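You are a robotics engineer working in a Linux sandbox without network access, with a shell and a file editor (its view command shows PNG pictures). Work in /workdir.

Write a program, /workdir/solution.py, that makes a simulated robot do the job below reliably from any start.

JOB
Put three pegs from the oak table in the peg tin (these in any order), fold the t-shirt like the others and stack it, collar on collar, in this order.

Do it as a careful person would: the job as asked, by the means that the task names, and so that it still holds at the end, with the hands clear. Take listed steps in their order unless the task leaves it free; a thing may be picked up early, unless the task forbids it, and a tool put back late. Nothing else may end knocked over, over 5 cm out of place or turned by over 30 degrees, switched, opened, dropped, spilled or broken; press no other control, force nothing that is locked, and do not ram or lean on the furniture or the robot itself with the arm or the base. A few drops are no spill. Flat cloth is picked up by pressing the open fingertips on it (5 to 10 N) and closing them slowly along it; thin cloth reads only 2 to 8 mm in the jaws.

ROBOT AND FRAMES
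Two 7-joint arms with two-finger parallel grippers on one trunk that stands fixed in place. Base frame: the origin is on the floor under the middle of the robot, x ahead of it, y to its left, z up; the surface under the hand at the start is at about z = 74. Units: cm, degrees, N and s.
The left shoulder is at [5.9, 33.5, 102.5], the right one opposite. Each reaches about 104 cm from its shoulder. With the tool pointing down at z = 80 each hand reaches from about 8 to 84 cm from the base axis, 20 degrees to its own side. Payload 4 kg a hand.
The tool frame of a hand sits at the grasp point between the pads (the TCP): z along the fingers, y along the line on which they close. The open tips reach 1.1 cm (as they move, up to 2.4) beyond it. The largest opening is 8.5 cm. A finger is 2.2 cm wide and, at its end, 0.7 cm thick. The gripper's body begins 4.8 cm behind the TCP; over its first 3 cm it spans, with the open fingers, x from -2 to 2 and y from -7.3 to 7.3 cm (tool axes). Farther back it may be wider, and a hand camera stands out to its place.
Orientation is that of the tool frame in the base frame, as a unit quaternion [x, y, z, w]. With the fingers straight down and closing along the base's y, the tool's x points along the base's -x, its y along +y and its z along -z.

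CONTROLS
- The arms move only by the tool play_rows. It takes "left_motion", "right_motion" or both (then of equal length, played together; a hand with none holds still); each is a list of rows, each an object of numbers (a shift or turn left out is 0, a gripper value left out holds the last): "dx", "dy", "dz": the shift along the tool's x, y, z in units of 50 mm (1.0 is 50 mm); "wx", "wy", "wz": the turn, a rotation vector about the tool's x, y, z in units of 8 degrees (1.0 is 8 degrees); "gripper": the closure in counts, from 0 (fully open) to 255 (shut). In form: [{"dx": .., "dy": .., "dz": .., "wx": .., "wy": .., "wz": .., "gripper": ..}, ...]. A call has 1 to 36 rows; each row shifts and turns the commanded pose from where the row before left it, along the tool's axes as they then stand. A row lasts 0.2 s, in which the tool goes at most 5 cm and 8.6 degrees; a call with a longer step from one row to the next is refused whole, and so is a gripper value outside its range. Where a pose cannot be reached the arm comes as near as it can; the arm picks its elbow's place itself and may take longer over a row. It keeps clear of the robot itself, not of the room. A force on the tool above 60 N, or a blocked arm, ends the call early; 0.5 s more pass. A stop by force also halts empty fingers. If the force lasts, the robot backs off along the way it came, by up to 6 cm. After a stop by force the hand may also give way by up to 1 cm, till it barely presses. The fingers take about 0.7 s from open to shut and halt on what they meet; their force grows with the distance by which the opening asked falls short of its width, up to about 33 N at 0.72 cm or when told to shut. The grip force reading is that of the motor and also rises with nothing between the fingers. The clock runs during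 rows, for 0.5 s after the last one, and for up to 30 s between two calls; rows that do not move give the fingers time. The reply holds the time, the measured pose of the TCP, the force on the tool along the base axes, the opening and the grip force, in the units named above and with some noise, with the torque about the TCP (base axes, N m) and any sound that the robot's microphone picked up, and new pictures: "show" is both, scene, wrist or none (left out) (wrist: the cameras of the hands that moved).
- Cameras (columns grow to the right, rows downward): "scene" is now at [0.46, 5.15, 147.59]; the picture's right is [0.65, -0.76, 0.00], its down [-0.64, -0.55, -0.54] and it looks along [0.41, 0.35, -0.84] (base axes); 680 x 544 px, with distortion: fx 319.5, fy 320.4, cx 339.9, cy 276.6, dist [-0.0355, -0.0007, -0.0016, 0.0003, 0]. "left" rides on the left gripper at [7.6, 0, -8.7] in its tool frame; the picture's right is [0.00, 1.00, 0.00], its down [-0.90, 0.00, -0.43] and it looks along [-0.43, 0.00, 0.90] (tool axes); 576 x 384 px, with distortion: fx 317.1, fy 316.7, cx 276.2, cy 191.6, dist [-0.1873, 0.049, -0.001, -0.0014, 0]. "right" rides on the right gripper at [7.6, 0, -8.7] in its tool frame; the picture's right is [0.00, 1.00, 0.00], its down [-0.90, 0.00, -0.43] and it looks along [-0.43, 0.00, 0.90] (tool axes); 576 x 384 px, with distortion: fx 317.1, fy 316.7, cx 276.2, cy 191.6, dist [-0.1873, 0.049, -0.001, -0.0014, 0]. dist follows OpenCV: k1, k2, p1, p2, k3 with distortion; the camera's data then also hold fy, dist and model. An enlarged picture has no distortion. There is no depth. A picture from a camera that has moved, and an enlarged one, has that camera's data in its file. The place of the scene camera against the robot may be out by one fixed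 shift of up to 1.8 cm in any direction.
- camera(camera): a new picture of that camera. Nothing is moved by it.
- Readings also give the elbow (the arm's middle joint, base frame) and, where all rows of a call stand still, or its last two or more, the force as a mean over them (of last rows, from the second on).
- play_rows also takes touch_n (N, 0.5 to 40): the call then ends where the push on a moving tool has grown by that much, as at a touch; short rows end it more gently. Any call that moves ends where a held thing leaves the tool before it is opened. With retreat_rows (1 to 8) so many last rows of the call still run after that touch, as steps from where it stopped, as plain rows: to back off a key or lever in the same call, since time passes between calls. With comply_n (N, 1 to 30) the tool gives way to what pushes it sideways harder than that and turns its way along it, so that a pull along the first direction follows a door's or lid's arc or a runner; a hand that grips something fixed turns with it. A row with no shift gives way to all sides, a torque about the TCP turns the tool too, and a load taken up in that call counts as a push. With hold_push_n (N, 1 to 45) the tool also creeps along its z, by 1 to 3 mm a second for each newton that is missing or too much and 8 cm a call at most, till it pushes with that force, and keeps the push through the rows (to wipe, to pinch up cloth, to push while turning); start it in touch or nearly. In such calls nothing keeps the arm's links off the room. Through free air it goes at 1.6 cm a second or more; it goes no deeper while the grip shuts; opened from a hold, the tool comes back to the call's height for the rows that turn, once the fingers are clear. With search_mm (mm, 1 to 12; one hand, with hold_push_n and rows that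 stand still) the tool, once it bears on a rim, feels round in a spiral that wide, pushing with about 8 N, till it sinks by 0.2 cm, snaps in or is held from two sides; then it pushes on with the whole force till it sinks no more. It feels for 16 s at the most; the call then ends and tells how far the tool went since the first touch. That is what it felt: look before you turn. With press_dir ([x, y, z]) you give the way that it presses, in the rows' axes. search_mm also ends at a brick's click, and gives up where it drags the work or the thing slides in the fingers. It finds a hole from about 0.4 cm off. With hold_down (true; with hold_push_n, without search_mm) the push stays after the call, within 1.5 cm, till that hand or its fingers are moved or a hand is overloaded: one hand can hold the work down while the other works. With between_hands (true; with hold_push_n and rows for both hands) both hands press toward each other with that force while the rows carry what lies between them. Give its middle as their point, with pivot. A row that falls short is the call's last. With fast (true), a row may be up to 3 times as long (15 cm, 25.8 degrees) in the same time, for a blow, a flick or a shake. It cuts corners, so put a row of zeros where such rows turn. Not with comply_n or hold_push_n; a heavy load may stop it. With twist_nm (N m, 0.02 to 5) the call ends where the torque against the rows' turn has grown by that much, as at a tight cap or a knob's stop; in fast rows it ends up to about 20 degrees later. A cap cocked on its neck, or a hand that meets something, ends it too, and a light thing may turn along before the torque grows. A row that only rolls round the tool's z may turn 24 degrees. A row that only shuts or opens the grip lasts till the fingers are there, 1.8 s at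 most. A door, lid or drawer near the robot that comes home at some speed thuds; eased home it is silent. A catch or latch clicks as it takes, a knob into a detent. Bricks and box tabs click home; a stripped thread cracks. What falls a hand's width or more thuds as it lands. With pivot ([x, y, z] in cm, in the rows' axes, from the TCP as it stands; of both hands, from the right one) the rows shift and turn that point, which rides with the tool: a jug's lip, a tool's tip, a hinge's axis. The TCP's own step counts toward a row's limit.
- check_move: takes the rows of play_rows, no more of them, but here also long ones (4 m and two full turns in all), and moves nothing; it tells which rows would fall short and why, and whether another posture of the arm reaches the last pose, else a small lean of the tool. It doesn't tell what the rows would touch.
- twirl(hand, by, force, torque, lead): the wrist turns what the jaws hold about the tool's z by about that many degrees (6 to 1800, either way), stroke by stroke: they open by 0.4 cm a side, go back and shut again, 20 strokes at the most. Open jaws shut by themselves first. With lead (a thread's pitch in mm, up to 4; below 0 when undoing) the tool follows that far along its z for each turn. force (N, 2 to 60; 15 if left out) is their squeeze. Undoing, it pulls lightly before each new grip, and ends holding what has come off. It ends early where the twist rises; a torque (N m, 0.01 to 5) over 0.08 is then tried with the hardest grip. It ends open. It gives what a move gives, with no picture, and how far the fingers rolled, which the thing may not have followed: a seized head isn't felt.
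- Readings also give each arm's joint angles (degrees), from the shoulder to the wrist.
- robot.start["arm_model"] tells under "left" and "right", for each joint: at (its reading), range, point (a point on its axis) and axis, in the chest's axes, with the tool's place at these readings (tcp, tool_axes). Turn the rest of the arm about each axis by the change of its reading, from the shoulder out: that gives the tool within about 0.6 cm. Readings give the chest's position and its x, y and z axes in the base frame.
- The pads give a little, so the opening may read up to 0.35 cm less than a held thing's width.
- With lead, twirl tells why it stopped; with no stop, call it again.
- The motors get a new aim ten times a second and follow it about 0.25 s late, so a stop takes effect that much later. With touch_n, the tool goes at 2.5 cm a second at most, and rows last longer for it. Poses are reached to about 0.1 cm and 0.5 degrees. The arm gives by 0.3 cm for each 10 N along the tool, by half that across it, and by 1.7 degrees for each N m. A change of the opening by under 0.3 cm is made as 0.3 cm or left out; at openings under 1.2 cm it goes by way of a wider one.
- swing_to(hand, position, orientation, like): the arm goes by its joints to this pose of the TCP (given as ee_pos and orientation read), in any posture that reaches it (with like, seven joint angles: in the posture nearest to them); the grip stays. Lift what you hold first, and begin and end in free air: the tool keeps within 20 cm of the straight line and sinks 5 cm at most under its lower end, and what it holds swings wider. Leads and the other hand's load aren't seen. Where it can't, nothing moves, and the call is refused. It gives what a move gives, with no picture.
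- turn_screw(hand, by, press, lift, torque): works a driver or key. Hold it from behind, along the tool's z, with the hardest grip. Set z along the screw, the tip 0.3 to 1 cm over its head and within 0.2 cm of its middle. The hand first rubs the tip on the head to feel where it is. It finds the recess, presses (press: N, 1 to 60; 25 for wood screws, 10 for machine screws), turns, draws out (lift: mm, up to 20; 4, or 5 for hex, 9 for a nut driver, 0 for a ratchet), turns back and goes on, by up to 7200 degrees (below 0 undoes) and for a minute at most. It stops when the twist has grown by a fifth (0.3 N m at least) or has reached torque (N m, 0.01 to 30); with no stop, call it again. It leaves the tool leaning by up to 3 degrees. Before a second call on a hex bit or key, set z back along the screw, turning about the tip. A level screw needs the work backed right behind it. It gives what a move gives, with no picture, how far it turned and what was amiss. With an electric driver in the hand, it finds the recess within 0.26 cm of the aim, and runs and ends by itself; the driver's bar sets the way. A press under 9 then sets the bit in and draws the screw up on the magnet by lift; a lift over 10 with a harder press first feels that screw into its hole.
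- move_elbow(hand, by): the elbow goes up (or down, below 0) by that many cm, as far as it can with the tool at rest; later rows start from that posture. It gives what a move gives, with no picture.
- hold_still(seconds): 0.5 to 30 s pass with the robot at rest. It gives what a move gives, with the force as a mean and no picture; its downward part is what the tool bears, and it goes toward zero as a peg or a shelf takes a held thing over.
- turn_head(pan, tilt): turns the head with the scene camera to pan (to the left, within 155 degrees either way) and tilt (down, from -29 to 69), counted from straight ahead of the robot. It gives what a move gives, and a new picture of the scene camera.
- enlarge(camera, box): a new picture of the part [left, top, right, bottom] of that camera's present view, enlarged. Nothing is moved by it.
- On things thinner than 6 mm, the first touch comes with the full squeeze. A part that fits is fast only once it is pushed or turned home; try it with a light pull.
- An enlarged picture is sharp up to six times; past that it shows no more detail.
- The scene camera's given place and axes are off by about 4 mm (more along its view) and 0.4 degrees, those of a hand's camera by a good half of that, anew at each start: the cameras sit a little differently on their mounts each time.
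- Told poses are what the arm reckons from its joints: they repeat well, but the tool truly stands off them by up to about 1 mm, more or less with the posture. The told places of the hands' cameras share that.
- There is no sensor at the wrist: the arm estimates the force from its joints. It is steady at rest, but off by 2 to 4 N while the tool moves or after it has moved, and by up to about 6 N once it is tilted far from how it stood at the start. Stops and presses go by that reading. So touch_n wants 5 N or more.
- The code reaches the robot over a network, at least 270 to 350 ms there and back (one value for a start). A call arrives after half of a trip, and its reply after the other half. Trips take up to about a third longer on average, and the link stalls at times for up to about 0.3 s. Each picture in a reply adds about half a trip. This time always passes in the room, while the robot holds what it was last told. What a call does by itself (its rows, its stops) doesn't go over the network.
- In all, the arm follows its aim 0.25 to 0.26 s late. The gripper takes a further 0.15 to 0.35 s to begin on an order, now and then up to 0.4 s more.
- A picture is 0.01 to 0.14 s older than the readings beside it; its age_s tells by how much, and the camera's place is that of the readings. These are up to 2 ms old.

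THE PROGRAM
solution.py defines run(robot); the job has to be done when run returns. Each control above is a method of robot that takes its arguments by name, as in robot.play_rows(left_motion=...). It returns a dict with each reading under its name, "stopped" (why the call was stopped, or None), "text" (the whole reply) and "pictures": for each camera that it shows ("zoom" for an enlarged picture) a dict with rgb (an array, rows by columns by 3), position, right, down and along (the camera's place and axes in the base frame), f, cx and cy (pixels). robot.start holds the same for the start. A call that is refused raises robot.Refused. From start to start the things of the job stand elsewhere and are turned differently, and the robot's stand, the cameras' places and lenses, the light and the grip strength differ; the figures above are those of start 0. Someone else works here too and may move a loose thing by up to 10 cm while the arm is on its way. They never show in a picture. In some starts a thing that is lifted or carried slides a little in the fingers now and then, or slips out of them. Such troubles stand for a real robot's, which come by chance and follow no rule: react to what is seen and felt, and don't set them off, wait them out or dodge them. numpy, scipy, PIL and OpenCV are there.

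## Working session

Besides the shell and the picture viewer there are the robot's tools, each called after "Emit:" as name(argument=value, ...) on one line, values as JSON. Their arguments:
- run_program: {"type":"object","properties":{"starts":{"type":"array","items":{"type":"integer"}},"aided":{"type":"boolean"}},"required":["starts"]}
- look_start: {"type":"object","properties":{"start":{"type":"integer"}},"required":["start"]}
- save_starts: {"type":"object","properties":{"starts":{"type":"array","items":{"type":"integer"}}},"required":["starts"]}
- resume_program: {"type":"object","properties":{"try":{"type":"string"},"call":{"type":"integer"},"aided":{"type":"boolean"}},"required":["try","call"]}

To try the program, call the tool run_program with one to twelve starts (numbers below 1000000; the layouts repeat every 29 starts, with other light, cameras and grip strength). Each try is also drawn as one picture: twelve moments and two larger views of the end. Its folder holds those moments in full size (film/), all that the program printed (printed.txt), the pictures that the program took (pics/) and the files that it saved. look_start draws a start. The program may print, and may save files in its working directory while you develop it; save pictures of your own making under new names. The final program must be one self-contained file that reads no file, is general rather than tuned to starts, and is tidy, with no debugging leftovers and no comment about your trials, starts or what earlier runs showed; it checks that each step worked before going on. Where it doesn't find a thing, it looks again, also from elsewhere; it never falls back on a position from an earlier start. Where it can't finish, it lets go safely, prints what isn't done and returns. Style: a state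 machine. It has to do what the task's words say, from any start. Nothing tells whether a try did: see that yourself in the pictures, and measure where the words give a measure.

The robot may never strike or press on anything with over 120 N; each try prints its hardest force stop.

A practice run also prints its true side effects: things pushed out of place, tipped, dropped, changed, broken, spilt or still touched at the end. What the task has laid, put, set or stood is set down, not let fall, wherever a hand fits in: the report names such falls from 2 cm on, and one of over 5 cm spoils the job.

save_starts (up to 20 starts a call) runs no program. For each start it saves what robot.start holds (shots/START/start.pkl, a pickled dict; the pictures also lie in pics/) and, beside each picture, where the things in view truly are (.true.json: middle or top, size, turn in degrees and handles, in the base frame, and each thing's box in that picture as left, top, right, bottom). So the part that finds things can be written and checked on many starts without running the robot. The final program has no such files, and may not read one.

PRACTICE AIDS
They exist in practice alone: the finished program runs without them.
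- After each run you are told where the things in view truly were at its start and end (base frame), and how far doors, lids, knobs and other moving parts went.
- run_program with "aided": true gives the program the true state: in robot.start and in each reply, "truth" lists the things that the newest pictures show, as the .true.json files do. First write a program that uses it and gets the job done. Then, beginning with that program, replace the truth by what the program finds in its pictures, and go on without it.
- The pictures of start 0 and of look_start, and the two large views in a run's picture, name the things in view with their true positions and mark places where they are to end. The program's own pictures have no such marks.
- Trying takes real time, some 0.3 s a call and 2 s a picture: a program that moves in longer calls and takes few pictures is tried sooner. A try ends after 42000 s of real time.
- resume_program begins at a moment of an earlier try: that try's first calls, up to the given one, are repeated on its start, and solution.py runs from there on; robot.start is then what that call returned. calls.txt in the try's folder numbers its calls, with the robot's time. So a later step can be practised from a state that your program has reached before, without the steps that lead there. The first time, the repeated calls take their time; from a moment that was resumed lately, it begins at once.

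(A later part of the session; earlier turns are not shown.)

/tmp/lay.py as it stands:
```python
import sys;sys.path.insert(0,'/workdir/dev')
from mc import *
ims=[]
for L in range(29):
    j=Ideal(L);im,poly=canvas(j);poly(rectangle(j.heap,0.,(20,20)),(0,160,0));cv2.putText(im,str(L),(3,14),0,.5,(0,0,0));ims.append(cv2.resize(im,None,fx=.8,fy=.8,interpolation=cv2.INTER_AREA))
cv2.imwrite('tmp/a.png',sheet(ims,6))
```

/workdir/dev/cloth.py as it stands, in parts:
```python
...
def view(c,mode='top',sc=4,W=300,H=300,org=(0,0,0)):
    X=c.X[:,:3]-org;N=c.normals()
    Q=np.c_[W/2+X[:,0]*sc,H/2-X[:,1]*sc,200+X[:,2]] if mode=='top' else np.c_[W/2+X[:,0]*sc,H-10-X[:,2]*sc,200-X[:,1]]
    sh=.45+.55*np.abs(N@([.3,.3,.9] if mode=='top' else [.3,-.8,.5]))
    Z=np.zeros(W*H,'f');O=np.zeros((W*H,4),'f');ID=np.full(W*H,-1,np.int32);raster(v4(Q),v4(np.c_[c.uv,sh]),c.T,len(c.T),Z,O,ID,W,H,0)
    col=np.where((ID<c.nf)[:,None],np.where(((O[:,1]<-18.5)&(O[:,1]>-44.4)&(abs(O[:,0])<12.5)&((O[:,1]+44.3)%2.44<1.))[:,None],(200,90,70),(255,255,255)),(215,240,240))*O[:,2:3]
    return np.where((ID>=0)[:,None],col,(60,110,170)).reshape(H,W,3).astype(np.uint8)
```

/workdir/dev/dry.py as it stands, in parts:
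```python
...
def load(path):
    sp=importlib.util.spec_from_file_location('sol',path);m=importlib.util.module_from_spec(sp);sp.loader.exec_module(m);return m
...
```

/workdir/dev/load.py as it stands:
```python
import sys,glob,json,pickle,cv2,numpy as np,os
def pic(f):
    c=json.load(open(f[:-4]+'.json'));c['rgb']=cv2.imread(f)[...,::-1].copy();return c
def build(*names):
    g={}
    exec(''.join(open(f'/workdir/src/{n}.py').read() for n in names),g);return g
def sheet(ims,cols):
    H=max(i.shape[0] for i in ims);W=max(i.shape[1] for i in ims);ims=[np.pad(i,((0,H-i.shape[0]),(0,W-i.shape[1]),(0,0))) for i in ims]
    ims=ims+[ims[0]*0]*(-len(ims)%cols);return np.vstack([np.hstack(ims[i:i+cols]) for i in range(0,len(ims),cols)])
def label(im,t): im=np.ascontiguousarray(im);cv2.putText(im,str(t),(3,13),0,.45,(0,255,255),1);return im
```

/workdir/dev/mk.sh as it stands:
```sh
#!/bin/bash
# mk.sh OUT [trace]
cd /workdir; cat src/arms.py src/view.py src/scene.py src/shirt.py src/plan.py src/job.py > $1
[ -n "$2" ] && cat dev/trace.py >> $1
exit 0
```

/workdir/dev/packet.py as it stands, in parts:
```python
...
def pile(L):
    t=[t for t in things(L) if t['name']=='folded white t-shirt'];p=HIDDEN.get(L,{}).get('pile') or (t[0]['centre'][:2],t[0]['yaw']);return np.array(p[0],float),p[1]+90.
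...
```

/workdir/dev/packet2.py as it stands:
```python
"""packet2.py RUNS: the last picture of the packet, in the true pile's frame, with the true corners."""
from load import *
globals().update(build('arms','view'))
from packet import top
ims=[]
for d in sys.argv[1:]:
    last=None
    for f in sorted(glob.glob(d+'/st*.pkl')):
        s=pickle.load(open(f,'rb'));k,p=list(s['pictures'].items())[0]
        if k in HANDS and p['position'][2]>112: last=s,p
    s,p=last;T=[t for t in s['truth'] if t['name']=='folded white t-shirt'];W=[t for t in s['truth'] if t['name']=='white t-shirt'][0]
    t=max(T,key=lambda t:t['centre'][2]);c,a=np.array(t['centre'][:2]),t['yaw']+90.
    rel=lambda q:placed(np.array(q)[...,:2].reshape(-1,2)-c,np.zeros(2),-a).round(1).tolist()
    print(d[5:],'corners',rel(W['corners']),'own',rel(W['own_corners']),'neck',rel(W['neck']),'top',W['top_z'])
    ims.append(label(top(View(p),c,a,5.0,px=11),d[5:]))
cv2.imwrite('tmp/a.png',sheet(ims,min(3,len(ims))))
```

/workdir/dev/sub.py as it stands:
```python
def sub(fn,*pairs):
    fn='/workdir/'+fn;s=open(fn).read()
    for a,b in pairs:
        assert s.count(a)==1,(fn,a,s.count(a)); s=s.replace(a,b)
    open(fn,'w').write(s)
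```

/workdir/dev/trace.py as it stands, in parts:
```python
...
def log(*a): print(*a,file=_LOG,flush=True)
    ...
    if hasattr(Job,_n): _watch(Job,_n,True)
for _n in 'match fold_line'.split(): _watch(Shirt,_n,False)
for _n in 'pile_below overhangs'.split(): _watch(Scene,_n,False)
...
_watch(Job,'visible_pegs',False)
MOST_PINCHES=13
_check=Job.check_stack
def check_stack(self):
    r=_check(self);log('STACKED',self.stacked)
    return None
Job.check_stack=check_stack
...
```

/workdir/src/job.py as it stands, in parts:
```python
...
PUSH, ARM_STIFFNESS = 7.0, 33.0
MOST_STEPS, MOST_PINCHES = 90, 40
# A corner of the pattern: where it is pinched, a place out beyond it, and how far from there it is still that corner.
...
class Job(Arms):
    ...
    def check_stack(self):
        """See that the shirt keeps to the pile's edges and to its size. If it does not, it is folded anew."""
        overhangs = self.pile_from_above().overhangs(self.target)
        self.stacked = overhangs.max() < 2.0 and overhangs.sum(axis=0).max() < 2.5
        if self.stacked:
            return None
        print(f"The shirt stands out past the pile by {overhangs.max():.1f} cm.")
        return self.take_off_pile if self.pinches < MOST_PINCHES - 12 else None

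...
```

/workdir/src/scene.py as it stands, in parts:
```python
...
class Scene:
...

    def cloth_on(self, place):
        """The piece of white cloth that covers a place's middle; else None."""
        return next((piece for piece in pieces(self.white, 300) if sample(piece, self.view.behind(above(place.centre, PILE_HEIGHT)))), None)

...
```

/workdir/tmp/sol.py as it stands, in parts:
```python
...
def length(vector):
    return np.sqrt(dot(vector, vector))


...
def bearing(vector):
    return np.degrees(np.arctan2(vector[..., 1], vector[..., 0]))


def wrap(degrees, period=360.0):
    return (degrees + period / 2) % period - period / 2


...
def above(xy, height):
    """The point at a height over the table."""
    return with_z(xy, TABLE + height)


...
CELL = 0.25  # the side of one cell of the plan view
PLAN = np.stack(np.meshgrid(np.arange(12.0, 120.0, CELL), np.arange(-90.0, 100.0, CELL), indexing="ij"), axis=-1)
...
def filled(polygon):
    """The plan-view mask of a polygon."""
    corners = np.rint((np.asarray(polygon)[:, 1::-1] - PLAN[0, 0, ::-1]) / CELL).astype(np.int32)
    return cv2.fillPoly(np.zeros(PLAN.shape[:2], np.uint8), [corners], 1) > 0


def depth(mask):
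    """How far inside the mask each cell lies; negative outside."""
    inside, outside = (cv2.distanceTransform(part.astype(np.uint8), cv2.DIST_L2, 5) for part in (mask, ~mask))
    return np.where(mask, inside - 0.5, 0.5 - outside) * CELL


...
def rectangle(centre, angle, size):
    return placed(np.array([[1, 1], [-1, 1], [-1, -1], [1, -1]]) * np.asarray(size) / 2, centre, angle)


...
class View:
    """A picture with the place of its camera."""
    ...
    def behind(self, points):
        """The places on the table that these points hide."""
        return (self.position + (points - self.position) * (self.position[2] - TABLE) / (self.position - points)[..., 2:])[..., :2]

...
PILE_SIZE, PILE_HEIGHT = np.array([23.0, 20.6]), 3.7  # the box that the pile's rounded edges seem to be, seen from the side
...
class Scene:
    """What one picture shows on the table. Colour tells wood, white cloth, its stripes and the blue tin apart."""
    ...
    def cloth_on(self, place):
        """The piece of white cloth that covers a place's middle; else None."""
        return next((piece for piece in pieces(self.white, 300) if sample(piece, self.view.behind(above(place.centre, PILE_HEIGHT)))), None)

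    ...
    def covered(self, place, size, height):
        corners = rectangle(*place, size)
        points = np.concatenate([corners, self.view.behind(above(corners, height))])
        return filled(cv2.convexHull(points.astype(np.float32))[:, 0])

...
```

```bash
cd /workdir && export OMP_NUM_THREADS=1 OPENBLAS_NUM_THREADS=1; grep -n "stripes" src/*.py | cut -c1-170; cat > dev/pilemarks.py <<'E'
import sys,re,ast;sys.path.insert(0,'/workdir/dev')
from replay import *
from packet import pile as truepile
ims=[]
for d in sys.argv[1:]:
    if not os.path.exists(d+'/log.txt'): continue
    N=[int(m) for m in re.findall(r'#(\d+) enlarge',open(d+'/log.txt').read())]
    try: st=pickle.load(open(f'{d}/st{N[0]:03d}.pkl','rb'));sc=Scene(View(st['pictures']['zoom']),st['job']['table'])
    except Exception as e: continue
    p=sc.pile();c,a=truepile(int(d.split('start')[1])%29)
    if p is None: print(d,'none');continue
    piece=sc.cloth_on(p);inner=sc.covered(p,PILE_SIZE,PILE_HEIGHT)&(depth(piece)>1);o=[]
    topf=filled(sc.view.behind(above(rectangle(*p,PILE_SIZE-2),PILE_HEIGHT)))
    mid=sc.view.behind(above(p.centre,PILE_HEIGHT))
    for name,m in(('old',sc.stripes&inner),('pct',topf&(sc.blue>np.percentile(sc.blue[topf],90))),('mix',topf&((v:=sc.blue-0.3*np.log(sc.light+.05))>np.percentile(v[topf],90)))):
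        t=mid-np.median(PLAN[m],axis=0);o.append('%s %.0f: %.0f/%.1f'%(name,m.sum()*CELL**2,wrap(bearing(t)-a),length(t)))
    print(d[5:],*o,sep=' | ')
E
python3 dev/pilemarks.py runs/014* runs/015* runs/016* runs/019* runs/020*
```

```text
src/scene.py:117:    """What one picture shows on the table. Colour tells wood, white cloth, its stripes and the blue tin apart."""
src/scene.py:131:        self.stripes = self.white & (self.blue > np.median(self.blue[self.white]) + 0.11) if self.white.any() else self.white
src/scene.py:146:        """The pile's place; its angle is the way to the collar, the end without stripes."""
src/scene.py:151:            marks = PLAN[self.stripes & self.covered(place, PILE_SIZE, PILE_HEIGHT) & (depth(piece) > 1)]
src/shirt.py:37:    def stripes(self):
src/shirt.py:38:        """Places, 3 cm apart, at which there are stripes, and the bearings across them. A stripe is both darker and bluer."""
src/shirt.py:45:        """The pattern's place that best explains the edge and the stripes, or None for a heap; and whether the front is up."""
src/shirt.py:49:        marks, ways = self.stripes()
014_start41 | old 46: -6/8.8 | pct 44: 3/7.7 | mix 44: 0/7.8
014_start48 | old 62: -7/9.2 | pct 44: 3/7.4 | mix 44: 1/7.5
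014_start58 | old 58: 2/9.1 | pct 44: 3/6.9 | mix 44: -1/6.9
014_start59 | old 58: -10/9.1 | pct 44: 4/7.1 | mix 44: 2/7.0
014_start60 | old 64: -12/8.4 | pct 44: 0/7.3 | mix 44: -2/7.4
014_start62 | old 63: -9/9.1 | pct 44: 2/7.8 | mix 44: 0/8.0
014_start63 | old 61: 5/9.2 | pct 44: 5/7.9 | mix 44: 1/7.8
014_start64 | old 61: -8/8.9 | pct 44: 4/8.2 | mix 44: 1/7.9
014_start67 | old 66: -5/9.4 | pct 45: 0/7.5 | mix 45: -2/7.3
014_start68 | old 66: 21/9.1 | pct 45: 28/7.9 | mix 45: 22/7.8
014_start69 | old 61: -1/9.2 | pct 44: 3/7.7 | mix 44: -1/7.8
014_start71 | old 54: -2/9.0 | pct 44: 6/7.3 | mix 44: 0/7.3
015_start110 | old 52: 4/10.1 | pct 44: 6/8.3 | mix 44: 2/8.3
015_start116 | old 52: 2/9.3 | pct 44: 2/7.3 | mix 44: -1/7.3
015_start74 | old 32: -0/7.6 | pct 44: -1/7.3 | mix 44: -4/7.5
015_start75 | old 57: 3/8.7 | pct 44: 6/7.4 | mix 44: -2/7.6
015_start76 | old 44: 4/8.0 | pct 44: 1/8.0 | mix 44: -0/7.9
015_start78 | old 57: -0/9.3 | pct 44: 4/7.5 | mix 44: 2/7.5
015_start80 | old 57: -5/9.3 | pct 44: 2/7.4 | mix 44: -0/7.4
015_start81 | old 70: 2/9.3 | pct 44: 6/7.3 | mix 44: 2/7.3
015_start82 | old 60: -7/8.2 | pct 45: 1/7.6 | mix 45: -0/7.6
015_start84 | old 54: 1/9.0 | pct 45: 4/7.5 | mix 45: -2/7.6
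015_start85 | old 59: 1/8.9 | pct 44: 2/7.7 | mix 44: -1/7.5
015_start86 | old 54: -1/8.5 | pct 44: 5/7.3 | mix 44: 1/7.5
016_start30 | old 66: -8/9.2 | pct 44: 5/7.2 | mix 44: -1/7.1
016_start35 | old 55: -3/9.1 | pct 44: 5/8.1 | mix 44: -1/7.9
016_start39 | old 54: 22/9.0 | pct 44: 26/7.9 | mix 44: 22/7.9
016_start51 | old 56: -4/9.1 | pct 44: 1/7.2 | mix 44: 1/7.2
016_start52 | old 58: 7/9.2 | pct 44: 12/7.2 | mix 44: 5/7.0
016_start70 | old 36: -2/8.6 | pct 44: 2/8.0 | mix 44: 0/7.9
019_start117 | old 17: 6/7.0 | pct 40: 6/7.0 | mix 44: -0/7.1
019_start120 | old 59: -0/9.0 | pct 44: 7/8.0 | mix 44: 0/7.7
019_start122 | old 48: -7/8.9 | pct 44: 2/7.9 | mix 44: -0/8.0
019_start126 | old 55: 21/9.5 | pct 44: 27/8.2 | mix 44: 25/8.4
019_start130 | old 56: -3/8.7 | pct 44: 1/7.8 | mix 44: 1/7.8
019_start139 | old 71: 6/8.5 | pct 44: 15/7.2 | mix 44: 3/6.8
020_start146 | old 69: -16/9.1 | pct 44: 8/7.3 | mix 44: 2/7.2
020_start147 | old 57: -8/8.3 | pct 44: 3/7.5 | mix 44: 1/7.5
020_start150 | old 56: 1/8.9 | pct 44: -1/7.9 | mix 44: -1/7.9
020_start151 | old 63: -6/9.1 | pct 44: 2/8.0 | mix 44: -2/8.0
020_start154 | old 43: 0/8.3 | pct 44: 4/7.2 | mix 44: -0/7.3
020_start163 | old 42: 9/8.2 | pct 44: 8/8.0 | mix 44: 0/7.8
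020_start167 | old 57: -4/8.9 | pct 44: -0/7.3 | mix 44: -4/7.4
020_start168 | old 12: 12/6.9 | pct 43: 39/7.8 | mix 44: 3/7.1
```

```bash
cd /workdir && export OMP_NUM_THREADS=1 OPENBLAS_NUM_THREADS=1; python3 - <<'E'
import sys;sys.path.insert(0,'dev')
from sub import sub
sub('src/scene.py',('''        self.stripes = self.white & (self.blue > np.median(self.blue[self.white]) + 0.11) if self.white.any() else self.white
''',''),
("Colour tells wood, white cloth, its stripes and the blue tin apart.","Colour tells wood, white cloth and the blue tin apart."),
('''            marks = PLAN[self.stripes & self.covered(place, PILE_SIZE, PILE_HEIGHT) & (depth(piece) > 1)]
            if miss < 0.8 and len(marks) * CELL ** 2 > 8:
                to_collar = self.view.behind(above(place.centre, PILE_HEIGHT)) - np.median(marks, axis=0)
''','''            if miss < 0.8 and length(to_collar := self.away_from_stripes(place)) > 4:
'''),
('''    def cloth_on(self, place):''','''    def away_from_stripes(self, pile):
        """The way from the bluest and darkest part of a pile's top to its middle."""
        top = filled(self.view.behind(above(rectangle(*pile, PILE_SIZE - 2), PILE_HEIGHT)))
        striped = self.blue[top] - 0.3 * np.log(self.light[top] + 0.05)
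        return self.view.behind(above(pile.centre, PILE_HEIGHT)) - np.median(PLAN[top][striped >= np.percentile(striped, 90)], axis=0)

    def cloth_on(self, place):'''),
)
sub('src/scene.py',("            if miss < 0.8 and length(to_collar := self.away_from_stripes(place)) > 4:\n",
"""            to_collar = self.away_from_stripes(place) if miss < 0.8 else np.zeros(2)
            if length(to_collar) > 4:
"""))
sub('src/job.py',("overhangs.max() < 2.0 and","overhangs.max() < 1.8 and"),("MOST_STEPS, MOST_PINCHES = 90, 40","MOST_STEPS, MOST_PINCHES = 110, 48"),("MOST_PINCHES - 12","MOST_PINCHES - 20"))
E
grep -n "\.stripes" dev/*.py | cut -c1-100
cat > dev/pilecheck.py <<'E'
"""pilecheck.py RUNS: the pile as found in every whole-table picture, against the first."""
import sys,re,ast;sys.path.insert(0,'/workdir/dev')
from replay import *
from packet import pile as truepile
for d in sys.argv[1:]:
    if not os.path.exists(d+'/log.txt'): continue
    N=[int(m) for m in re.findall(r'#(\d+) enlarge',open(d+'/log.txt').read())];c,a=truepile(int(d.split('start')[1])%29);o=[];last=None
    for n in N:
        st=pickle.load(open(f'{d}/st{n:03d}.pkl','rb'))
        if not(st['left_ee_pos'][1]>70 and st['right_ee_pos'][1]<-70): continue
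        sc=Scene(View(st['pictures']['zoom'],st['job']['correction']),st['job']['table']);p=sc.pile(last);last=p or last
        o.append('-' if p is None else '%.1f/%.0f'%(length(p.centre-c),wrap(p.angle-a)))
    print(d[5:],*o,flush=True)
E
python3 dev/pilecheck.py runs/016* runs/019* runs/020*
```

```text
dev/pilemarks.py:15:    for name,m in(('old',sc.stripes&inner),('pct',topf&(sc.blue>np.percentile(sc
dev/strips2.py:16:            sc=j.scene;p=j.pile;marks=sc.stripes&sc.covered(p,PILE_SIZE,PILE_HEIGH
dev/t_shirt.py:23:            print(s,i,round(sh.area),'stripes',len(sh.stripes)//16,'hem',np.round(
016_start30 1.6/2 0.4/3 0.1/4 0.3/4 0.1/4 0.1/4 0.1/4 0.2/4 0.2/4 0.2/4 0.2/4 0.2/4 0.2/4 0.3/4
016_start35 1.5/-0 0.1/4 0.0/4 0.0/4 0.0/5 0.0/5 0.1/4 0.1/4 0.1/4 0.1/4 0.1/4 0.1/4 0.1/3 0.1/4 0.1/4
016_start39 4.3/26 2.5/25 2.5/25 2.8/27 2.9/27 2.9/26 2.8/28 2.9/27 2.9/26 3.0/26 2.5/25 2.9/26 2.8/27
016_start51 0.9/1 0.6/2 0.7/2 0.6/2 0.7/2 0.6/2 0.4/3 0.5/2 0.5/2 0.8/2 0.6/2 0.5/3
016_start52 4.9/4 4.5/5 4.6/5 4.5/5 4.6/5 4.6/5 4.6/5 4.5/6 4.6/6 4.6/5 3.6/4 4.5/5 3.6/4 3.6/4 3.6/4 3.6/4 3.6/4 3.7/4 4.6/5
016_start70 1.4/3 0.4/5 0.5/5 0.4/5 0.4/5 0.5/5 0.4/5 0.4/5 0.4/5 0.4/5 0.4/5 0.4/5 0.4/5 0.4/5 0.5/5 0.3/6 0.4/6
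019_start117 2.6/-1 0.6/4 0.5/4 0.5/4 0.5/3 0.5/4 0.5/3 0.5/4 0.5/4 0.5/4 0.6/3 0.7/4 0.6/3 0.6/3 0.5/4 0.5/4 0.5/4 0.5/4 0.6/3 0.5/3
019_start120 1.3/2 0.5/2 0.4/2 0.4/3 0.4/3 0.4/3 0.4/3 0.5/2 0.4/3 0.4/2 0.4/2 0.4/3 0.4/3 0.4/2 0.4/3
019_start122 1.6/1 0.4/1 0.4/1 0.4/3 0.3/3 0.3/3 0.3/4 0.4/4 0.4/4 0.3/4 0.3/4 0.3/4 0.3/4 0.4/4 0.3/4 0.3/4 0.3/4 0.3/4 0.3/4 0.3/4 0.3/4
019_start126 3.6/25 3.0/25 2.3/25 2.3/25 2.3/25 2.2/24 2.2/24 2.3/25 2.6/27 2.9/27 2.8/26 - 2.8/26 2.7/25
019_start130 1.1/1 0.1/3 0.1/2 0.1/3 0.2/2 0.2/2 0.2/2 0.2/2 0.2/1 0.1/2 0.2/2
019_start139 5.4/4 5.1/4 5.0/4 3.7/4 3.6/4 4.8/4 5.3/5 4.9/5 4.6/5 4.9/4 4.7/3 4.8/4 4.5/3 4.9/5 5.0/5 4.5/4 4.5/3 5.0/5 4.9/5 5.0/6
020_start146 1.6/2 0.6/3 0.6/3 0.5/2 0.6/3 0.6/3 0.6/1 0.6/1 0.6/1 0.5/2 0.6/1 0.5/2 0.5/2 0.5/2 0.5/2
020_start147 0.7/1 0.5/4 0.5/4 0.5/4 0.5/3 0.5/4 0.5/4 0.4/3 0.5/2 0.4/2 0.5/2 0.4/2
020_start150 1.5/3 0.5/2 0.2/5 0.2/5 0.2/5 0.2/5 0.2/5 0.2/5 0.2/5 0.2/5 0.2/5 0.2/5
020_start151 1.6/3 0.2/3 0.2/3 0.2/4 0.1/5 0.2/3 0.2/3 0.2/3 0.2/4 0.2/4 0.2/5 0.1/2 0.3/2 0.2/4 1.0/1 1.0/1
020_start154 0.9/2 0.4/1 0.4/2 0.4/2 0.3/2 0.3/2 0.4/4 0.4/2 0.5/2 0.4/2 0.4/1 0.4/4 0.4/1 0.4/1
020_start163 0.4/-3 0.6/-2 0.6/-2 0.6/-2 0.6/-2 0.6/-2 0.6/-2 0.6/-2 0.6/-2 0.7/-2 0.6/-2 0.6/-2 0.6/-2
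020_start167 1.4/-0 0.4/2 0.4/1 0.3/1 0.4/1 0.4/2 0.4/2 0.4/2 0.3/2 0.4/1 0.4/1 0.4/1 0.4/2 0.4/1 0.4/1 0.8/-3 0.7/-3
020_start168 4.2/5 4.8/4 3.6/5 4.8/4 4.6/3 3.2/3 4.7/4 3.7/5 4.7/4 4.7/4 4.7/4 4.6/3 4.7/3 4.7/4 4.8/4 - - 4.8/3 4.7/4 - 4.7/4 4.7/4 4.8/4 4.7/4 4.7/4 4.7/3 4.7/4 4.6/3 4.8/4
```

```bash
cd /workdir && export OMP_NUM_THREADS=1 OPENBLAS_NUM_THREADS=1; python3 - <<'E'
import sys;sys.path.insert(0,'dev')
from sub import sub
sub('dev/trace.py',("MOST_PINCHES=13\n","MOST_PINCHES=34\n"),("log('STACKED',self.stacked)\n    return None","log('STACKED',self.stacked)\n    return r"),
("for _n in 'match fold_line'.split()","for _n in 'match fold_line fit_top'.split()"))
E
cat dev/dry.py | head -40; dev/mk.sh tmp/sol.py; dev/mk.sh solution.py 1; python3 -m pyflakes tmp/sol.py 2>&1 | head; timeout 560 python3 dev/dry.py 0 2>&1 | tail -8
```

```text
"""dry.py STARTS: run tmp/sol.py on the stand-in."""
import sys,os,time,importlib.util,traceback,shutil
sys.path.insert(0,'/workdir/dev')
from fake import *
from cam import Cam
def load(path):
    sp=importlib.util.spec_from_file_location('sol',path);m=importlib.util.module_from_spec(sp);sp.loader.exec_module(m);return m
def verdict(f):
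    R=rotv([0,0,np.radians(f.pile[1])]);l=(f.X()-[*f.pile[0],78.1])@R;lo,hi=l.min(0),l.max(0)
    T=rotv([0,0,np.radians(f.tin[1])]);n=sum((abs(((q['p']-[*f.tin[0],0])@T)[:2])<[4,4.5]).all() for q in f.pegs)
    return f"pegs {n} x {lo[0]:.1f}..{hi[0]:.1f} y {lo[1]:.1f}..{hi[1]:.1f} z {lo[2]:.1f}..{hi[2]:.1f} neck {l[f.c.keys[4]].round(1)}"
def one(start):
    d=f'/workdir/tmp/dry{start}';shutil.rmtree(d,ignore_errors=True);os.makedirs(d);t=time.time();f=Fake(start,start//29,**eval(os.environ.get('PAR','{}')));f.cam=Cam(f);os.chdir(d)
    try: load('/workdir/tmp/sol.py').run(f)
    except Exception: traceback.print_exc()
    print(start,'t',round(f.t),'active',round(f.active),'real',round(time.time()-t),'shift',f.cam.shift.round(1),verdict(f),f.notes[:8],flush=True)
    if f.film: cv2.imwrite('film.png',sheet(f.film,6))
if __name__=='__main__':
    from multiprocessing import Pool
    Pool(2).map(one,list(map(int,sys.argv[1:])),1)
python3.13: No module named pyflakes
0 t 394 active 88 real 162 shift [ 1.8 -0.3 -0.2] pegs 3 x -11.1..10.9 y -11.2..13.8 z -0.3..4.3 neck [ 0.9 11.9  1.1] [(238.3, 'overstretch 14'), (238.4, 'overstretch 16'), (239.8, 'overstretch 15'), (240.2, 'overstretch 14')]
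```

Emit:
run_program(starts=[174,200,184,197,199,185,198,177,202,178,181,182], aided=true)

```text
start 174: the program ran to its end; ended at 1344 s after 452 calls; force stops 0; side effects: none; picture: runs/022_start174/film.png
truly, at the start (base frame, cm): peg middle [63.9, 52.8, 74.8], turned -8.0 degrees; dolly tin top [30.6, 2.0, 74.4], turned -85.0 degrees; peg middle [39.4, 29.0, 74.8], turned 79.0 degrees; peg middle [30.6, 27.2, 74.8], turned 119.0 degrees; white t-shirt middle [50.5, 38.8, 77.3], its own corners (two of the hem, then the upper outer ends) [[47.5, 39.7, 77.3], [50.2, 35.4, 74.1], [53.0, 44.8, 74.1], [55.0, 27.5, 74.1]], the middle of its top edge [55.6, 36.7, 74.1], 18% lying open; peg tin middle [30.6, 2.0, 76.2], turned -85.0 degrees; folded white t-shirt middle [53.3, 4.1, 77.1], turned -91.0 degrees; folded white t-shirt middle [54.2, 4.3, 75.0], turned -94.0 degrees
truly, at the end (base frame, cm): peg middle [32.5, 1.9, 75.2], turned -85.0 degrees; dolly tin top [30.5, 2.0, 74.4], turned -86.0 degrees; peg middle [28.4, 1.7, 75.2], turned 95.0 degrees; peg middle [30.5, 1.7, 75.2], turned -84.0 degrees; white t-shirt middle [53.0, 4.2, 79.5], its own corners (two of the hem, then the upper outer ends) [[64.7, 7.9, 78.6], [64.4, -2.4, 79.0], [58.3, 4.8, 78.9], [55.6, 4.3, 79.7]], the middle of its top edge [65.3, 2.6, 78.8], 27% lying open
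unfold: stopped in row 3 (left hand): the held thing left the tool; the commanded pose is now the measured one
fold_second_side: the first side fold is not straight, or the rest is not flat
fold_second_side: the first side fold is not straight, or the rest is not flat
fold_second_side: the first side fold is not straight, or the rest is not flat
fold_second_side: the first side fold is not straight, or the rest is not flat
unfold: stopped in row 4 (right hand): the held thing left the tool; the commanded pose is now the measured one
fold_second_side: the first side fold is not straight, or the rest is not flat
fold_onto_pile: the strip is 17.1 to 19.4 cm wide
fold_second_side: the first side fold is not straight, or the rest is not flat

start 200: the program ran to its end; ended at 398 s after 139 calls; force stops 0; side effects: none; picture: runs/022_start200/film.png
truly, at the start (base frame, cm): peg middle [57.6, 54.3, 74.8], turned -27.0 degrees; dolly tin top [32.8, 4.9, 74.4], turned 103.0 degrees; peg middle [47.8, 22.8, 74.8], turned 20.0 degrees; peg middle [38.1, 33.2, 74.8], turned -62.0 degrees; white t-shirt middle [47.0, 42.1, 77.3], its own corners (two of the hem, then the upper outer ends) [[44.1, 43.4, 77.3], [46.1, 38.7, 74.1], [50.3, 47.7, 74.1], [49.7, 30.2, 74.1]], the middle of its top edge [51.7, 39.3, 74.1], 18% lying open; peg tin middle [32.8, 4.9, 76.2], turned 103.0 degrees; folded white t-shirt middle [54.9, -4.4, 77.1], turned -96.0 degrees; folded white t-shirt middle [55.9, -4.6, 75.0], turned -98.0 degrees
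truly, at the end (base frame, cm): peg middle [34.6, 4.2, 75.2], turned -74.0 degrees; dolly tin top [32.5, 4.7, 74.4], turned 103.0 degrees; peg middle [30.6, 3.7, 75.2], turned -76.0 degrees; peg middle [32.6, 3.8, 75.2], turned -76.0 degrees; white t-shirt middle [54.7, -4.6, 79.6], its own corners (two of the hem, then the upper outer ends) [[67.5, -3.0, 79.6], [66.9, -13.5, 78.7], [59.3, -3.6, 79.4], [59.6, -3.3, 79.5]], the middle of its top edge [65.6, -6.0, 79.3], 26% lying open

start 184: the program ran to its end; ended at 637 s after 216 calls; force stops 0; side effects: none; picture: runs/022_start184/film.png
truly, at the start (base frame, cm): peg middle [65.7, 50.7, 74.8], turned -165.0 degrees; dolly tin top [50.7, -14.8, 74.4], turned -85.0 degrees; peg middle [67.7, 15.5, 74.8], turned -2.0 degrees; peg middle [45.3, 19.6, 74.8], turned 55.0 degrees; white t-shirt middle [60.5, 28.8, 77.3], its own corners (two of the hem, then the upper outer ends) [[57.5, 29.7, 77.3], [60.2, 25.4, 74.1], [63.0, 34.8, 74.1], [65.0, 17.5, 74.1]], the middle of its top edge [65.6, 26.7, 74.1], 18% lying open; peg tin middle [50.7, -14.8, 76.2], turned -85.0 degrees
truly, at the end (base frame, cm): peg middle [52.9, -13.9, 75.2], turned 96.0 degrees; dolly tin top [50.8, -14.8, 74.4], turned -85.0 degrees; peg middle [48.8, -15.8, 75.2], turned -85.0 degrees; peg middle [50.6, -14.6, 75.2], turned 95.0 degrees; white t-shirt middle [75.0, -15.3, 79.6], its own corners (two of the hem, then the upper outer ends) [[85.7, -10.1, 79.8], [89.2, -15.2, 78.6], [78.5, -11.9, 79.8], [79.8, -16.4, 79.8]], the middle of its top edge [84.8, -11.3, 79.8], 27% lying open

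start 197: the program ran to its end; ended at 464 s after 173 calls; force stops 0; side effects: none; picture: runs/022_start197/film.png
truly, at the start (base frame, cm): peg middle [63.9, 59.3, 74.8], turned -116.0 degrees; dolly tin top [55.9, 16.2, 74.4], turned 101.0 degrees; peg middle [75.0, 11.8, 74.8], turned -28.0 degrees; peg middle [46.9, 35.3, 74.8], turned -153.0 degrees; white t-shirt middle [66.0, 36.3, 77.3], its own corners (two of the hem, then the upper outer ends) [[63.3, 38.0, 77.3], [64.9, 33.1, 74.1], [69.9, 41.6, 74.1], [67.6, 24.3, 74.1]], the middle of its top edge [70.5, 33.1, 74.1], 19% lying open
truly, at the end (base frame, cm): peg middle [58.3, 16.2, 75.2], turned -78.0 degrees; dolly tin top [55.5, 16.4, 74.4], turned 103.0 degrees; peg middle [53.0, 15.9, 75.2], turned 103.0 degrees; peg middle [55.4, 17.2, 75.2], turned 103.0 degrees; white t-shirt middle [71.8, -13.3, 79.5], its own corners (two of the hem, then the upper outer ends) [[84.7, -10.3, 79.0], [84.6, -18.6, 79.8], [76.0, -14.4, 78.8], [74.8, -13.1, 78.7]], the middle of its top edge [82.4, -12.5, 79.6], 26% lying open
move_peg: stopped in row 11 (left hand): the held thing left the tool; the commanded pose is now the measured one
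unfold: stopped in row 4 (left hand): the held thing left the tool; the commanded pose is now the measured one

start 199: the program ran to its end; ended at 402 s after 141 calls; force stops 0; side effects: none; picture: runs/022_start199/film.png
truly, at the start (base frame, cm): peg middle [41.7, 31.0, 74.8], turned 70.0 degrees; dolly tin top [36.3, -33.2, 74.4], turned 102.0 degrees; peg middle [26.9, 2.6, 74.8], turned -106.0 degrees; peg middle [47.6, -10.1, 74.8], turned -16.0 degrees; white t-shirt middle [56.0, 2.7, 77.3], its own corners (two of the hem, then the upper outer ends) [[52.8, 3.1, 77.3], [56.3, -0.7, 74.1], [57.3, 9.1, 74.1], [62.5, -7.5, 74.1]], the middle of its top edge [61.4, 1.7, 74.1], 18% lying open; peg tin middle [36.3, -33.2, 76.2], turned 102.0 degrees; folded white t-shirt middle [63.4, -38.1, 77.1], turned -108.0 degrees; folded white t-shirt middle [64.4, -38.1, 75.0], turned -110.0 degrees
truly, at the end (base frame, cm): peg middle [39.5, -33.3, 75.2], turned -77.0 degrees; dolly tin top [36.4, -33.2, 74.4], turned 103.0 degrees; peg middle [33.8, -33.7, 75.2], turned 99.0 degrees; peg middle [36.6, -33.2, 75.2], turned 103.0 degrees; white t-shirt middle [63.2, -37.6, 79.3], its own corners (two of the hem, then the upper outer ends) [[77.3, -37.1, 79.2], [73.9, -47.0, 79.2], [66.2, -34.7, 79.2], [66.0, -39.9, 78.6]], the middle of its top edge [73.7, -41.2, 78.9], 27% lying open

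start 185: the program ran to its end; ended at 439 s after 150 calls; force stops 0; side effects: none; picture: runs/022_start185/film.png
truly, at the start (base frame, cm): peg middle [56.2, 35.2, 74.8], turned -64.0 degrees; dolly tin top [59.6, -8.3, 74.4], turned 163.0 degrees; peg middle [37.9, -28.4, 74.8], turned 85.0 degrees; peg middle [44.4, 14.5, 74.8], turned -111.0 degrees; white t-shirt middle [66.3, 17.0, 77.3], its own corners (two of the hem, then the upper outer ends) [[63.3, 18.0, 77.3], [66.0, 13.6, 74.1], [68.9, 23.0, 74.1], [70.7, 5.7, 74.1]], the middle of its top edge [71.4, 14.9, 74.1], 18% lying open; peg tin middle [59.6, -8.3, 76.2], turned 163.0 degrees; folded white t-shirt middle [65.1, -29.4, 77.1], turned -99.0 degrees; folded white t-shirt middle [66.1, -29.8, 75.0], turned -102.0 degrees
truly, at the end (base frame, cm): peg middle [59.1, -10.3, 75.2], turned 163.0 degrees; dolly tin top [59.6, -8.4, 74.4], turned 163.0 degrees; peg middle [60.5, -6.6, 75.2], turned -16.0 degrees; peg middle [60.1, -8.5, 75.2], turned -18.0 degrees; white t-shirt middle [64.8, -29.3, 79.5], its own corners (two of the hem, then the upper outer ends) [[77.1, -30.3, 79.4], [76.4, -39.0, 79.4], [68.4, -32.5, 79.3], [69.6, -31.3, 79.2]], the middle of its top edge [75.8, -30.4, 79.4], 27% lying open
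move_peg: the jaws missed the peg

start 198: the program ran to its end; ended at 444 s after 150 calls; force stops 0; side effects: none; picture: runs/022_start198/film.png
truly, at the start (base frame, cm): peg middle [29.5, -21.5, 74.8], turned 113.0 degrees; dolly tin top [42.7, -10.5, 74.4], turned 50.0 degrees; peg middle [27.1, -0.5, 74.8], turned -5.0 degrees; peg middle [36.3, 21.5, 74.8], turned -59.0 degrees; white t-shirt middle [52.8, 15.9, 77.3], its own corners (two of the hem, then the upper outer ends) [[49.6, 16.2, 77.3], [53.1, 12.5, 74.1], [54.1, 22.3, 74.1], [59.4, 5.7, 74.1]], the middle of its top edge [58.2, 14.9, 74.1], 18% lying open; peg tin middle [42.7, -10.5, 76.2], turned 50.0 degrees; folded white t-shirt middle [48.6, -36.8, 77.1], turned -79.0 degrees; folded white t-shirt middle [49.7, -35.5, 75.0], turned -82.0 degrees
truly, at the end (base frame, cm): peg middle [44.0, -12.4, 75.2], turned -129.0 degrees; dolly tin top [42.6, -10.5, 74.4], turned 50.0 degrees; peg middle [41.1, -8.8, 75.2], turned 49.0 degrees; peg middle [42.5, -10.8, 75.2], turned 51.0 degrees; white t-shirt middle [48.2, -36.7, 79.7], its own corners (two of the hem, then the upper outer ends) [[58.6, -26.6, 79.4], [60.3, -38.3, 78.6], [52.4, -33.4, 80.9], [53.6, -35.0, 80.8]], the middle of its top edge [60.3, -36.6, 78.5], 28% lying open
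move_peg: the jaws missed the peg

start 177: the program ran to its end; ended at 493 s after 175 calls; force stops 0; side effects: none; picture: runs/022_start177/film.png
truly, at the start (base frame, cm): peg middle [60.3, 50.3, 74.8], turned 80.0 degrees; dolly tin top [45.0, -13.9, 74.4], turned 97.0 degrees; peg middle [57.2, 11.6, 74.8], turned -29.0 degrees; peg middle [36.1, 19.3, 74.8], turned -11.0 degrees; white t-shirt middle [55.5, 33.8, 77.3], its own corners (two of the hem, then the upper outer ends) [[52.5, 34.7, 77.3], [55.2, 30.4, 74.1], [58.0, 39.8, 74.1], [60.0, 22.5, 74.1]], the middle of its top edge [60.6, 31.7, 74.1], 18% lying open; peg tin middle [45.0, -13.9, 76.2], turned 97.0 degrees; folded white t-shirt middle [68.9, -10.1, 77.1], turned -81.0 degrees
truly, at the end (base frame, cm): peg middle [47.6, -14.1, 75.2], turned -82.0 degrees; dolly tin top [45.2, -13.9, 74.4], turned 97.0 degrees; peg middle [43.1, -13.5, 75.2], turned 98.0 degrees; peg middle [45.4, -13.7, 75.2], turned -82.0 degrees; white t-shirt middle [68.9, -9.9, 79.6], its own corners (two of the hem, then the upper outer ends) [[79.6, -3.9, 79.2], [82.1, -11.5, 79.8], [72.8, -8.8, 78.6], [73.1, -8.6, 78.7]], the middle of its top edge [80.5, -10.1, 80.1], 27% lying open
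fold_onto_pile: the collar is not in the middle of the strip
fold_second_side: the first side fold is not straight, or the rest is not flat

start 202: the program ran to its end; ended at 425 s after 149 calls; force stops 0; side effects: none; picture: runs/022_start202/film.png
truly, at the start (base frame, cm): peg middle [72.7, 10.3, 74.8], turned 172.0 degrees; dolly tin top [46.4, -16.5, 74.4], turned -88.0 degrees; peg middle [43.1, 12.8, 74.8], turned 144.0 degrees; peg middle [41.1, 39.4, 74.8], turned 142.0 degrees; white t-shirt middle [61.0, 26.9, 77.3], its own corners (two of the hem, then the upper outer ends) [[58.5, 28.8, 77.3], [59.5, 23.8, 74.1], [65.5, 31.7, 74.1], [61.3, 14.8, 74.1]], the middle of its top edge [65.1, 23.2, 74.1], 18% lying open; peg tin middle [46.4, -16.5, 76.2], turned -88.0 degrees; folded white t-shirt middle [67.0, -19.1, 77.1], turned -81.0 degrees; folded white t-shirt middle [68.2, -17.9, 75.0], turned -84.0 degrees
truly, at the end (base frame, cm): peg middle [48.9, -16.3, 75.2], turned 92.0 degrees; dolly tin top [46.6, -16.5, 74.4], turned -88.0 degrees; peg middle [44.4, -15.9, 75.2], turned 92.0 degrees; peg middle [46.6, -16.1, 75.2], turned 93.0 degrees; white t-shirt middle [67.2, -18.6, 79.4], its own corners (two of the hem, then the upper outer ends) [[79.2, -14.3, 78.8], [80.4, -22.7, 79.0], [69.7, -18.0, 78.8], [72.3, -19.0, 79.0]], the middle of its top edge [77.6, -15.6, 79.1], 26% lying open

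start 178: the program ran to its end; ended at 362 s after 125 calls; force stops 0; side effects: none; picture: runs/022_start178/film.png
truly, at the start (base frame, cm): peg middle [37.7, 22.6, 74.8], turned 121.0 degrees; dolly tin top [36.0, -22.2, 74.4], turned -76.0 degrees; peg middle [39.4, -2.0, 74.8], turned 39.0 degrees; peg middle [67.8, 42.1, 74.8], turned 13.0 degrees; white t-shirt middle [61.0, 14.6, 77.3], its own corners (two of the hem, then the upper outer ends) [[58.3, 16.2, 77.3], [59.9, 11.3, 74.1], [64.8, 19.9, 74.1], [62.9, 2.6, 74.1]], the middle of its top edge [65.6, 11.5, 74.1], 18% lying open; peg tin middle [36.0, -22.2, 76.2], turned -76.0 degrees; folded white t-shirt middle [64.6, -24.4, 77.1], turned -76.0 degrees; folded white t-shirt middle [65.7, -23.2, 75.0], turned -79.0 degrees
truly, at the end (base frame, cm): peg middle [39.0, -21.6, 75.2], turned -79.0 degrees; dolly tin top [36.2, -22.1, 74.4], turned -76.0 degrees; peg middle [33.7, -22.8, 75.2], turned -72.0 degrees; peg middle [36.4, -22.1, 75.2], turned -75.0 degrees; white t-shirt middle [64.5, -25.0, 79.5], its own corners (two of the hem, then the upper outer ends) [[74.9, -17.4, 79.3], [76.0, -27.2, 79.1], [70.7, -22.8, 79.9], [70.4, -26.0, 81.1]], the middle of its top edge [75.7, -21.6, 79.0], 27% lying open

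start 181: the program ran to its end; ended at 445 s after 152 calls; force stops 0; side effects: none; picture: runs/022_start181/film.png
truly, at the start (base frame, cm): peg middle [60.0, 40.7, 74.8], turned -8.0 degrees; dolly tin top [29.4, -28.5, 74.4], turned -95.0 degrees; peg middle [34.3, -0.2, 74.8], turned 50.0 degrees; peg middle [28.6, 14.9, 74.8], turned 61.0 degrees; white t-shirt middle [54.7, 10.3, 77.3], its own corners (two of the hem, then the upper outer ends) [[51.6, 11.1, 77.3], [54.5, 6.8, 74.1], [57.0, 16.4, 74.1], [59.6, -0.8, 74.1]], the middle of its top edge [59.9, 8.4, 74.1], 18% lying open; folded white t-shirt middle [52.2, -21.3, 77.1], turned -88.0 degrees; folded white t-shirt middle [53.1, -20.7, 75.0], turned -90.0 degrees; peg tin middle [29.4, -28.5, 76.2], turned -95.0 degrees
truly, at the end (base frame, cm): peg middle [32.1, -28.8, 75.2], turned -95.0 degrees; dolly tin top [29.7, -28.5, 74.4], turned -95.0 degrees; peg middle [27.9, -28.6, 75.2], turned 85.0 degrees; peg middle [30.0, -29.0, 75.2], turned -95.0 degrees; white t-shirt middle [52.3, -21.2, 79.4], its own corners (two of the hem, then the upper outer ends) [[63.9, -15.0, 79.1], [65.1, -22.8, 79.5], [57.9, -19.5, 78.6], [55.2, -17.8, 79.8]], the middle of its top edge [63.6, -22.0, 79.5], 26% lying open

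start 182: the program ran to its end; ended at 843 s after 286 calls; force stops 0; side effects: none; picture: runs/022_start182/film.png
truly, at the start (base frame, cm): peg middle [53.5, 33.3, 74.8], turned 27.0 degrees; dolly tin top [43.7, -23.7, 74.4], turned -90.0 degrees; peg middle [43.6, -38.3, 74.8], turned -144.0 degrees; peg middle [72.4, -13.6, 74.8], turned -149.0 degrees; white t-shirt middle [61.8, 19.7, 77.3], its own corners (two of the hem, then the upper outer ends) [[59.5, 21.9, 77.3], [60.1, 16.8, 74.1], [66.6, 24.1, 74.1], [61.1, 7.6, 74.1]], the middle of its top edge [65.6, 15.7, 74.1], 18% lying open; peg tin middle [43.7, -23.7, 76.2], turned -90.0 degrees; folded white t-shirt middle [64.0, -33.1, 77.1], turned -92.0 degrees; folded white t-shirt middle [64.9, -33.0, 75.0], turned -94.0 degrees
truly, at the end (base frame, cm): peg middle [46.0, -24.8, 75.2], turned -89.0 degrees; dolly tin top [43.9, -23.8, 74.4], turned -90.0 degrees; peg middle [42.1, -23.8, 75.2], turned -90.0 degrees; peg middle [43.8, -24.4, 75.2], turned -89.0 degrees; white t-shirt middle [63.9, -32.8, 79.7], its own corners (two of the hem, then the upper outer ends) [[74.9, -28.8, 78.5], [75.0, -42.5, 78.1], [68.5, -28.9, 79.6], [69.1, -31.9, 79.1]], the middle of its top edge [75.9, -34.7, 78.7], 27% lying open
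fold_onto_pile: the collar is not in the middle of the strip
fold_onto_pile: the collar is not in the middle of the strip
fold_onto_pile: the collar is not in the middle of the strip
fold_second_side: the collar would lie 3.0 cm from the middle
The shirt stands out past the pile by 1.4 cm.
Not done: the t-shirt is not folded neatly on the pile.
```

```bash
cd /workdir && export OMP_NUM_THREADS=1 OPENBLAS_NUM_THREADS=1; for d in runs/022*; do echo $d $(grep -c '^== pinch' $d/log.txt) pinches $(grep 'overhangs' $d/log.txt | cut -c1-70) $(grep STACKED $d/log.txt) $(grep -o 'real=[0-9]*' $d/log.txt | tail -1); done; python3 dev/packet2.py runs/022* | cut -c1-260
```

```text
runs/022_start174 34 pinches overhangs -> [[1.2, 0.1], [-0.5, 1.1]] 0.0s STACKED True real=9666
runs/022_start177 10 pinches overhangs -> [[1.7, 0.0], [-0.5, 1.0]] 0.0s STACKED True real=4778
runs/022_start178 6 pinches overhangs -> [[0.8, 0.9], [-0.4, 0.1]] 0.0s STACKED True real=3305
runs/022_start181 8 pinches overhangs -> [[1.3, 0.1], [-0.6, 0.8]] 0.0s STACKED True real=4034
runs/022_start182 20 pinches overhangs -> [[1.0, 1.4], [-0.5, 1.3]] 0.0s STACKED False real=7088
runs/022_start184 14 pinches overhangs -> [[1.2, 0.4], [-0.5, 0.3]] 0.0s STACKED True real=5915
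runs/022_start185 7 pinches overhangs -> [[0.9, 0.2], [-0.3, 1.4]] 0.0s STACKED True real=3990
runs/022_start197 7 pinches overhangs -> [[0.8, -0.5], [-0.2, 0.6]] 0.0s STACKED True real=3790
runs/022_start198 7 pinches overhangs -> [[1.0, 0.8], [-0.0, 0.6]] 0.0s STACKED True real=4109
runs/022_start199 7 pinches overhangs -> [[1.0, 1.2], [-0.5, -0.3]] 0.0s STACKED True real=3670
runs/022_start200 7 pinches overhangs -> [[1.0, -0.7], [-0.6, 0.9]] 0.0s STACKED True real=3623
runs/022_start202 8 pinches overhangs -> [[0.8, 1.6], [-0.5, -0.7]] 0.0s STACKED True real=4174
022_start174 corners [[-10.9, -8.8], [12.2, -9.5], [10.5, 9.2], [-11.2, 9.7]] own [[10.9, 4.4], [11.3, -5.9], [4.8, 0.8], [2.1, 0.1]] neck [[11.9, -0.9]] top 81.9
022_start177 corners [[-10.6, 9.5], [-11.1, -7.8], [9.7, -11.1], [12.1, 10.1]] own [[11.5, 4.4], [12.8, -3.4], [4.1, 0.7], [4.4, 0.8]] neck [[11.5, -1.8]] top 82.0
022_start178 corners [[-11.2, 8.0], [-11.6, -9.3], [11.3, -10.5], [10.6, 9.7]] own [[11.7, 4.3], [10.4, -5.5], [6.3, 0.1], [5.2, -3.0]] neck [[11.4, 0.0]] top 82.2
022_start181 corners [[-11.2, 8.3], [-10.6, -9.3], [12.1, -9.8], [11.6, 10.2]] own [[11.9, 5.9], [12.8, -1.9], [5.8, 1.6], [3.1, 3.4]] neck [[11.4, -1.1]] top 82.3
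022_start182 corners [[-10.2, 8.4], [-11.0, -9.1], [11.7, -9.9], [11.4, 9.2]] own [[10.7, 4.7], [11.3, -9.0], [4.4, 4.4], [5.1, 1.4]] neck [[11.9, -1.2]] top 82.4
022_start184 corners [[-11.3, 9.1], [-10.6, -8.2], [12.6, -9.4], [10.0, 10.8]] own [[11.8, 1.8], [13.6, -4.1], [4.4, 2.3], [4.3, -2.3]] neck [[10.6, 1.0]] top 82.0
022_start185 corners [[-10.9, -8.2], [12.0, -9.4], [12.0, 9.8], [-10.7, 9.8]] own [[12.0, 1.0], [12.7, -7.7], [3.7, -2.5], [4.7, -1.2]] neck [[10.7, 0.7]] top 82.0
022_start197 corners [[-10.7, 9.1], [-11.6, -8.4], [11.6, -9.5], [12.1, 10.1]] own [[12.5, 3.0], [12.4, -5.3], [3.8, -1.1], [2.6, 0.2]] neck [[10.2, 0.8]] top 82.4
022_start198 corners [[-10.3, 9.4], [-10.4, -9.8], [10.3, -10.9], [11.4, 11.1]] own [[11.8, 8.1], [11.2, -3.7], [4.4, 2.6], [5.3, 0.8]] neck [[11.5, -2.0]] top 82.2
022_start199 corners [[-10.4, -8.6], [11.7, -10.6], [12.1, 9.9], [-10.6, 9.2]] own [[12.9, 5.2], [12.7, -5.2], [1.6, 4.1], [3.0, -0.9]] neck [[10.8, 0.2]] top 81.7
022_start200 corners [[-10.7, -8.2], [12.0, -10.9], [12.5, 8.1], [-11.2, 8.8]] own [[12.4, 2.7], [12.9, -7.8], [4.3, 1.3], [4.6, 1.6]] neck [[10.8, -0.5]] top 82.2
022_start202 corners [[-10.5, 8.7], [-10.7, -7.8], [12.5, -9.7], [12.7, 9.4]] own [[12.8, 2.8], [12.7, -5.7], [2.8, 0.7], [5.3, -0.7]] neck [[11.0, 1.8]] top 82.1
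```

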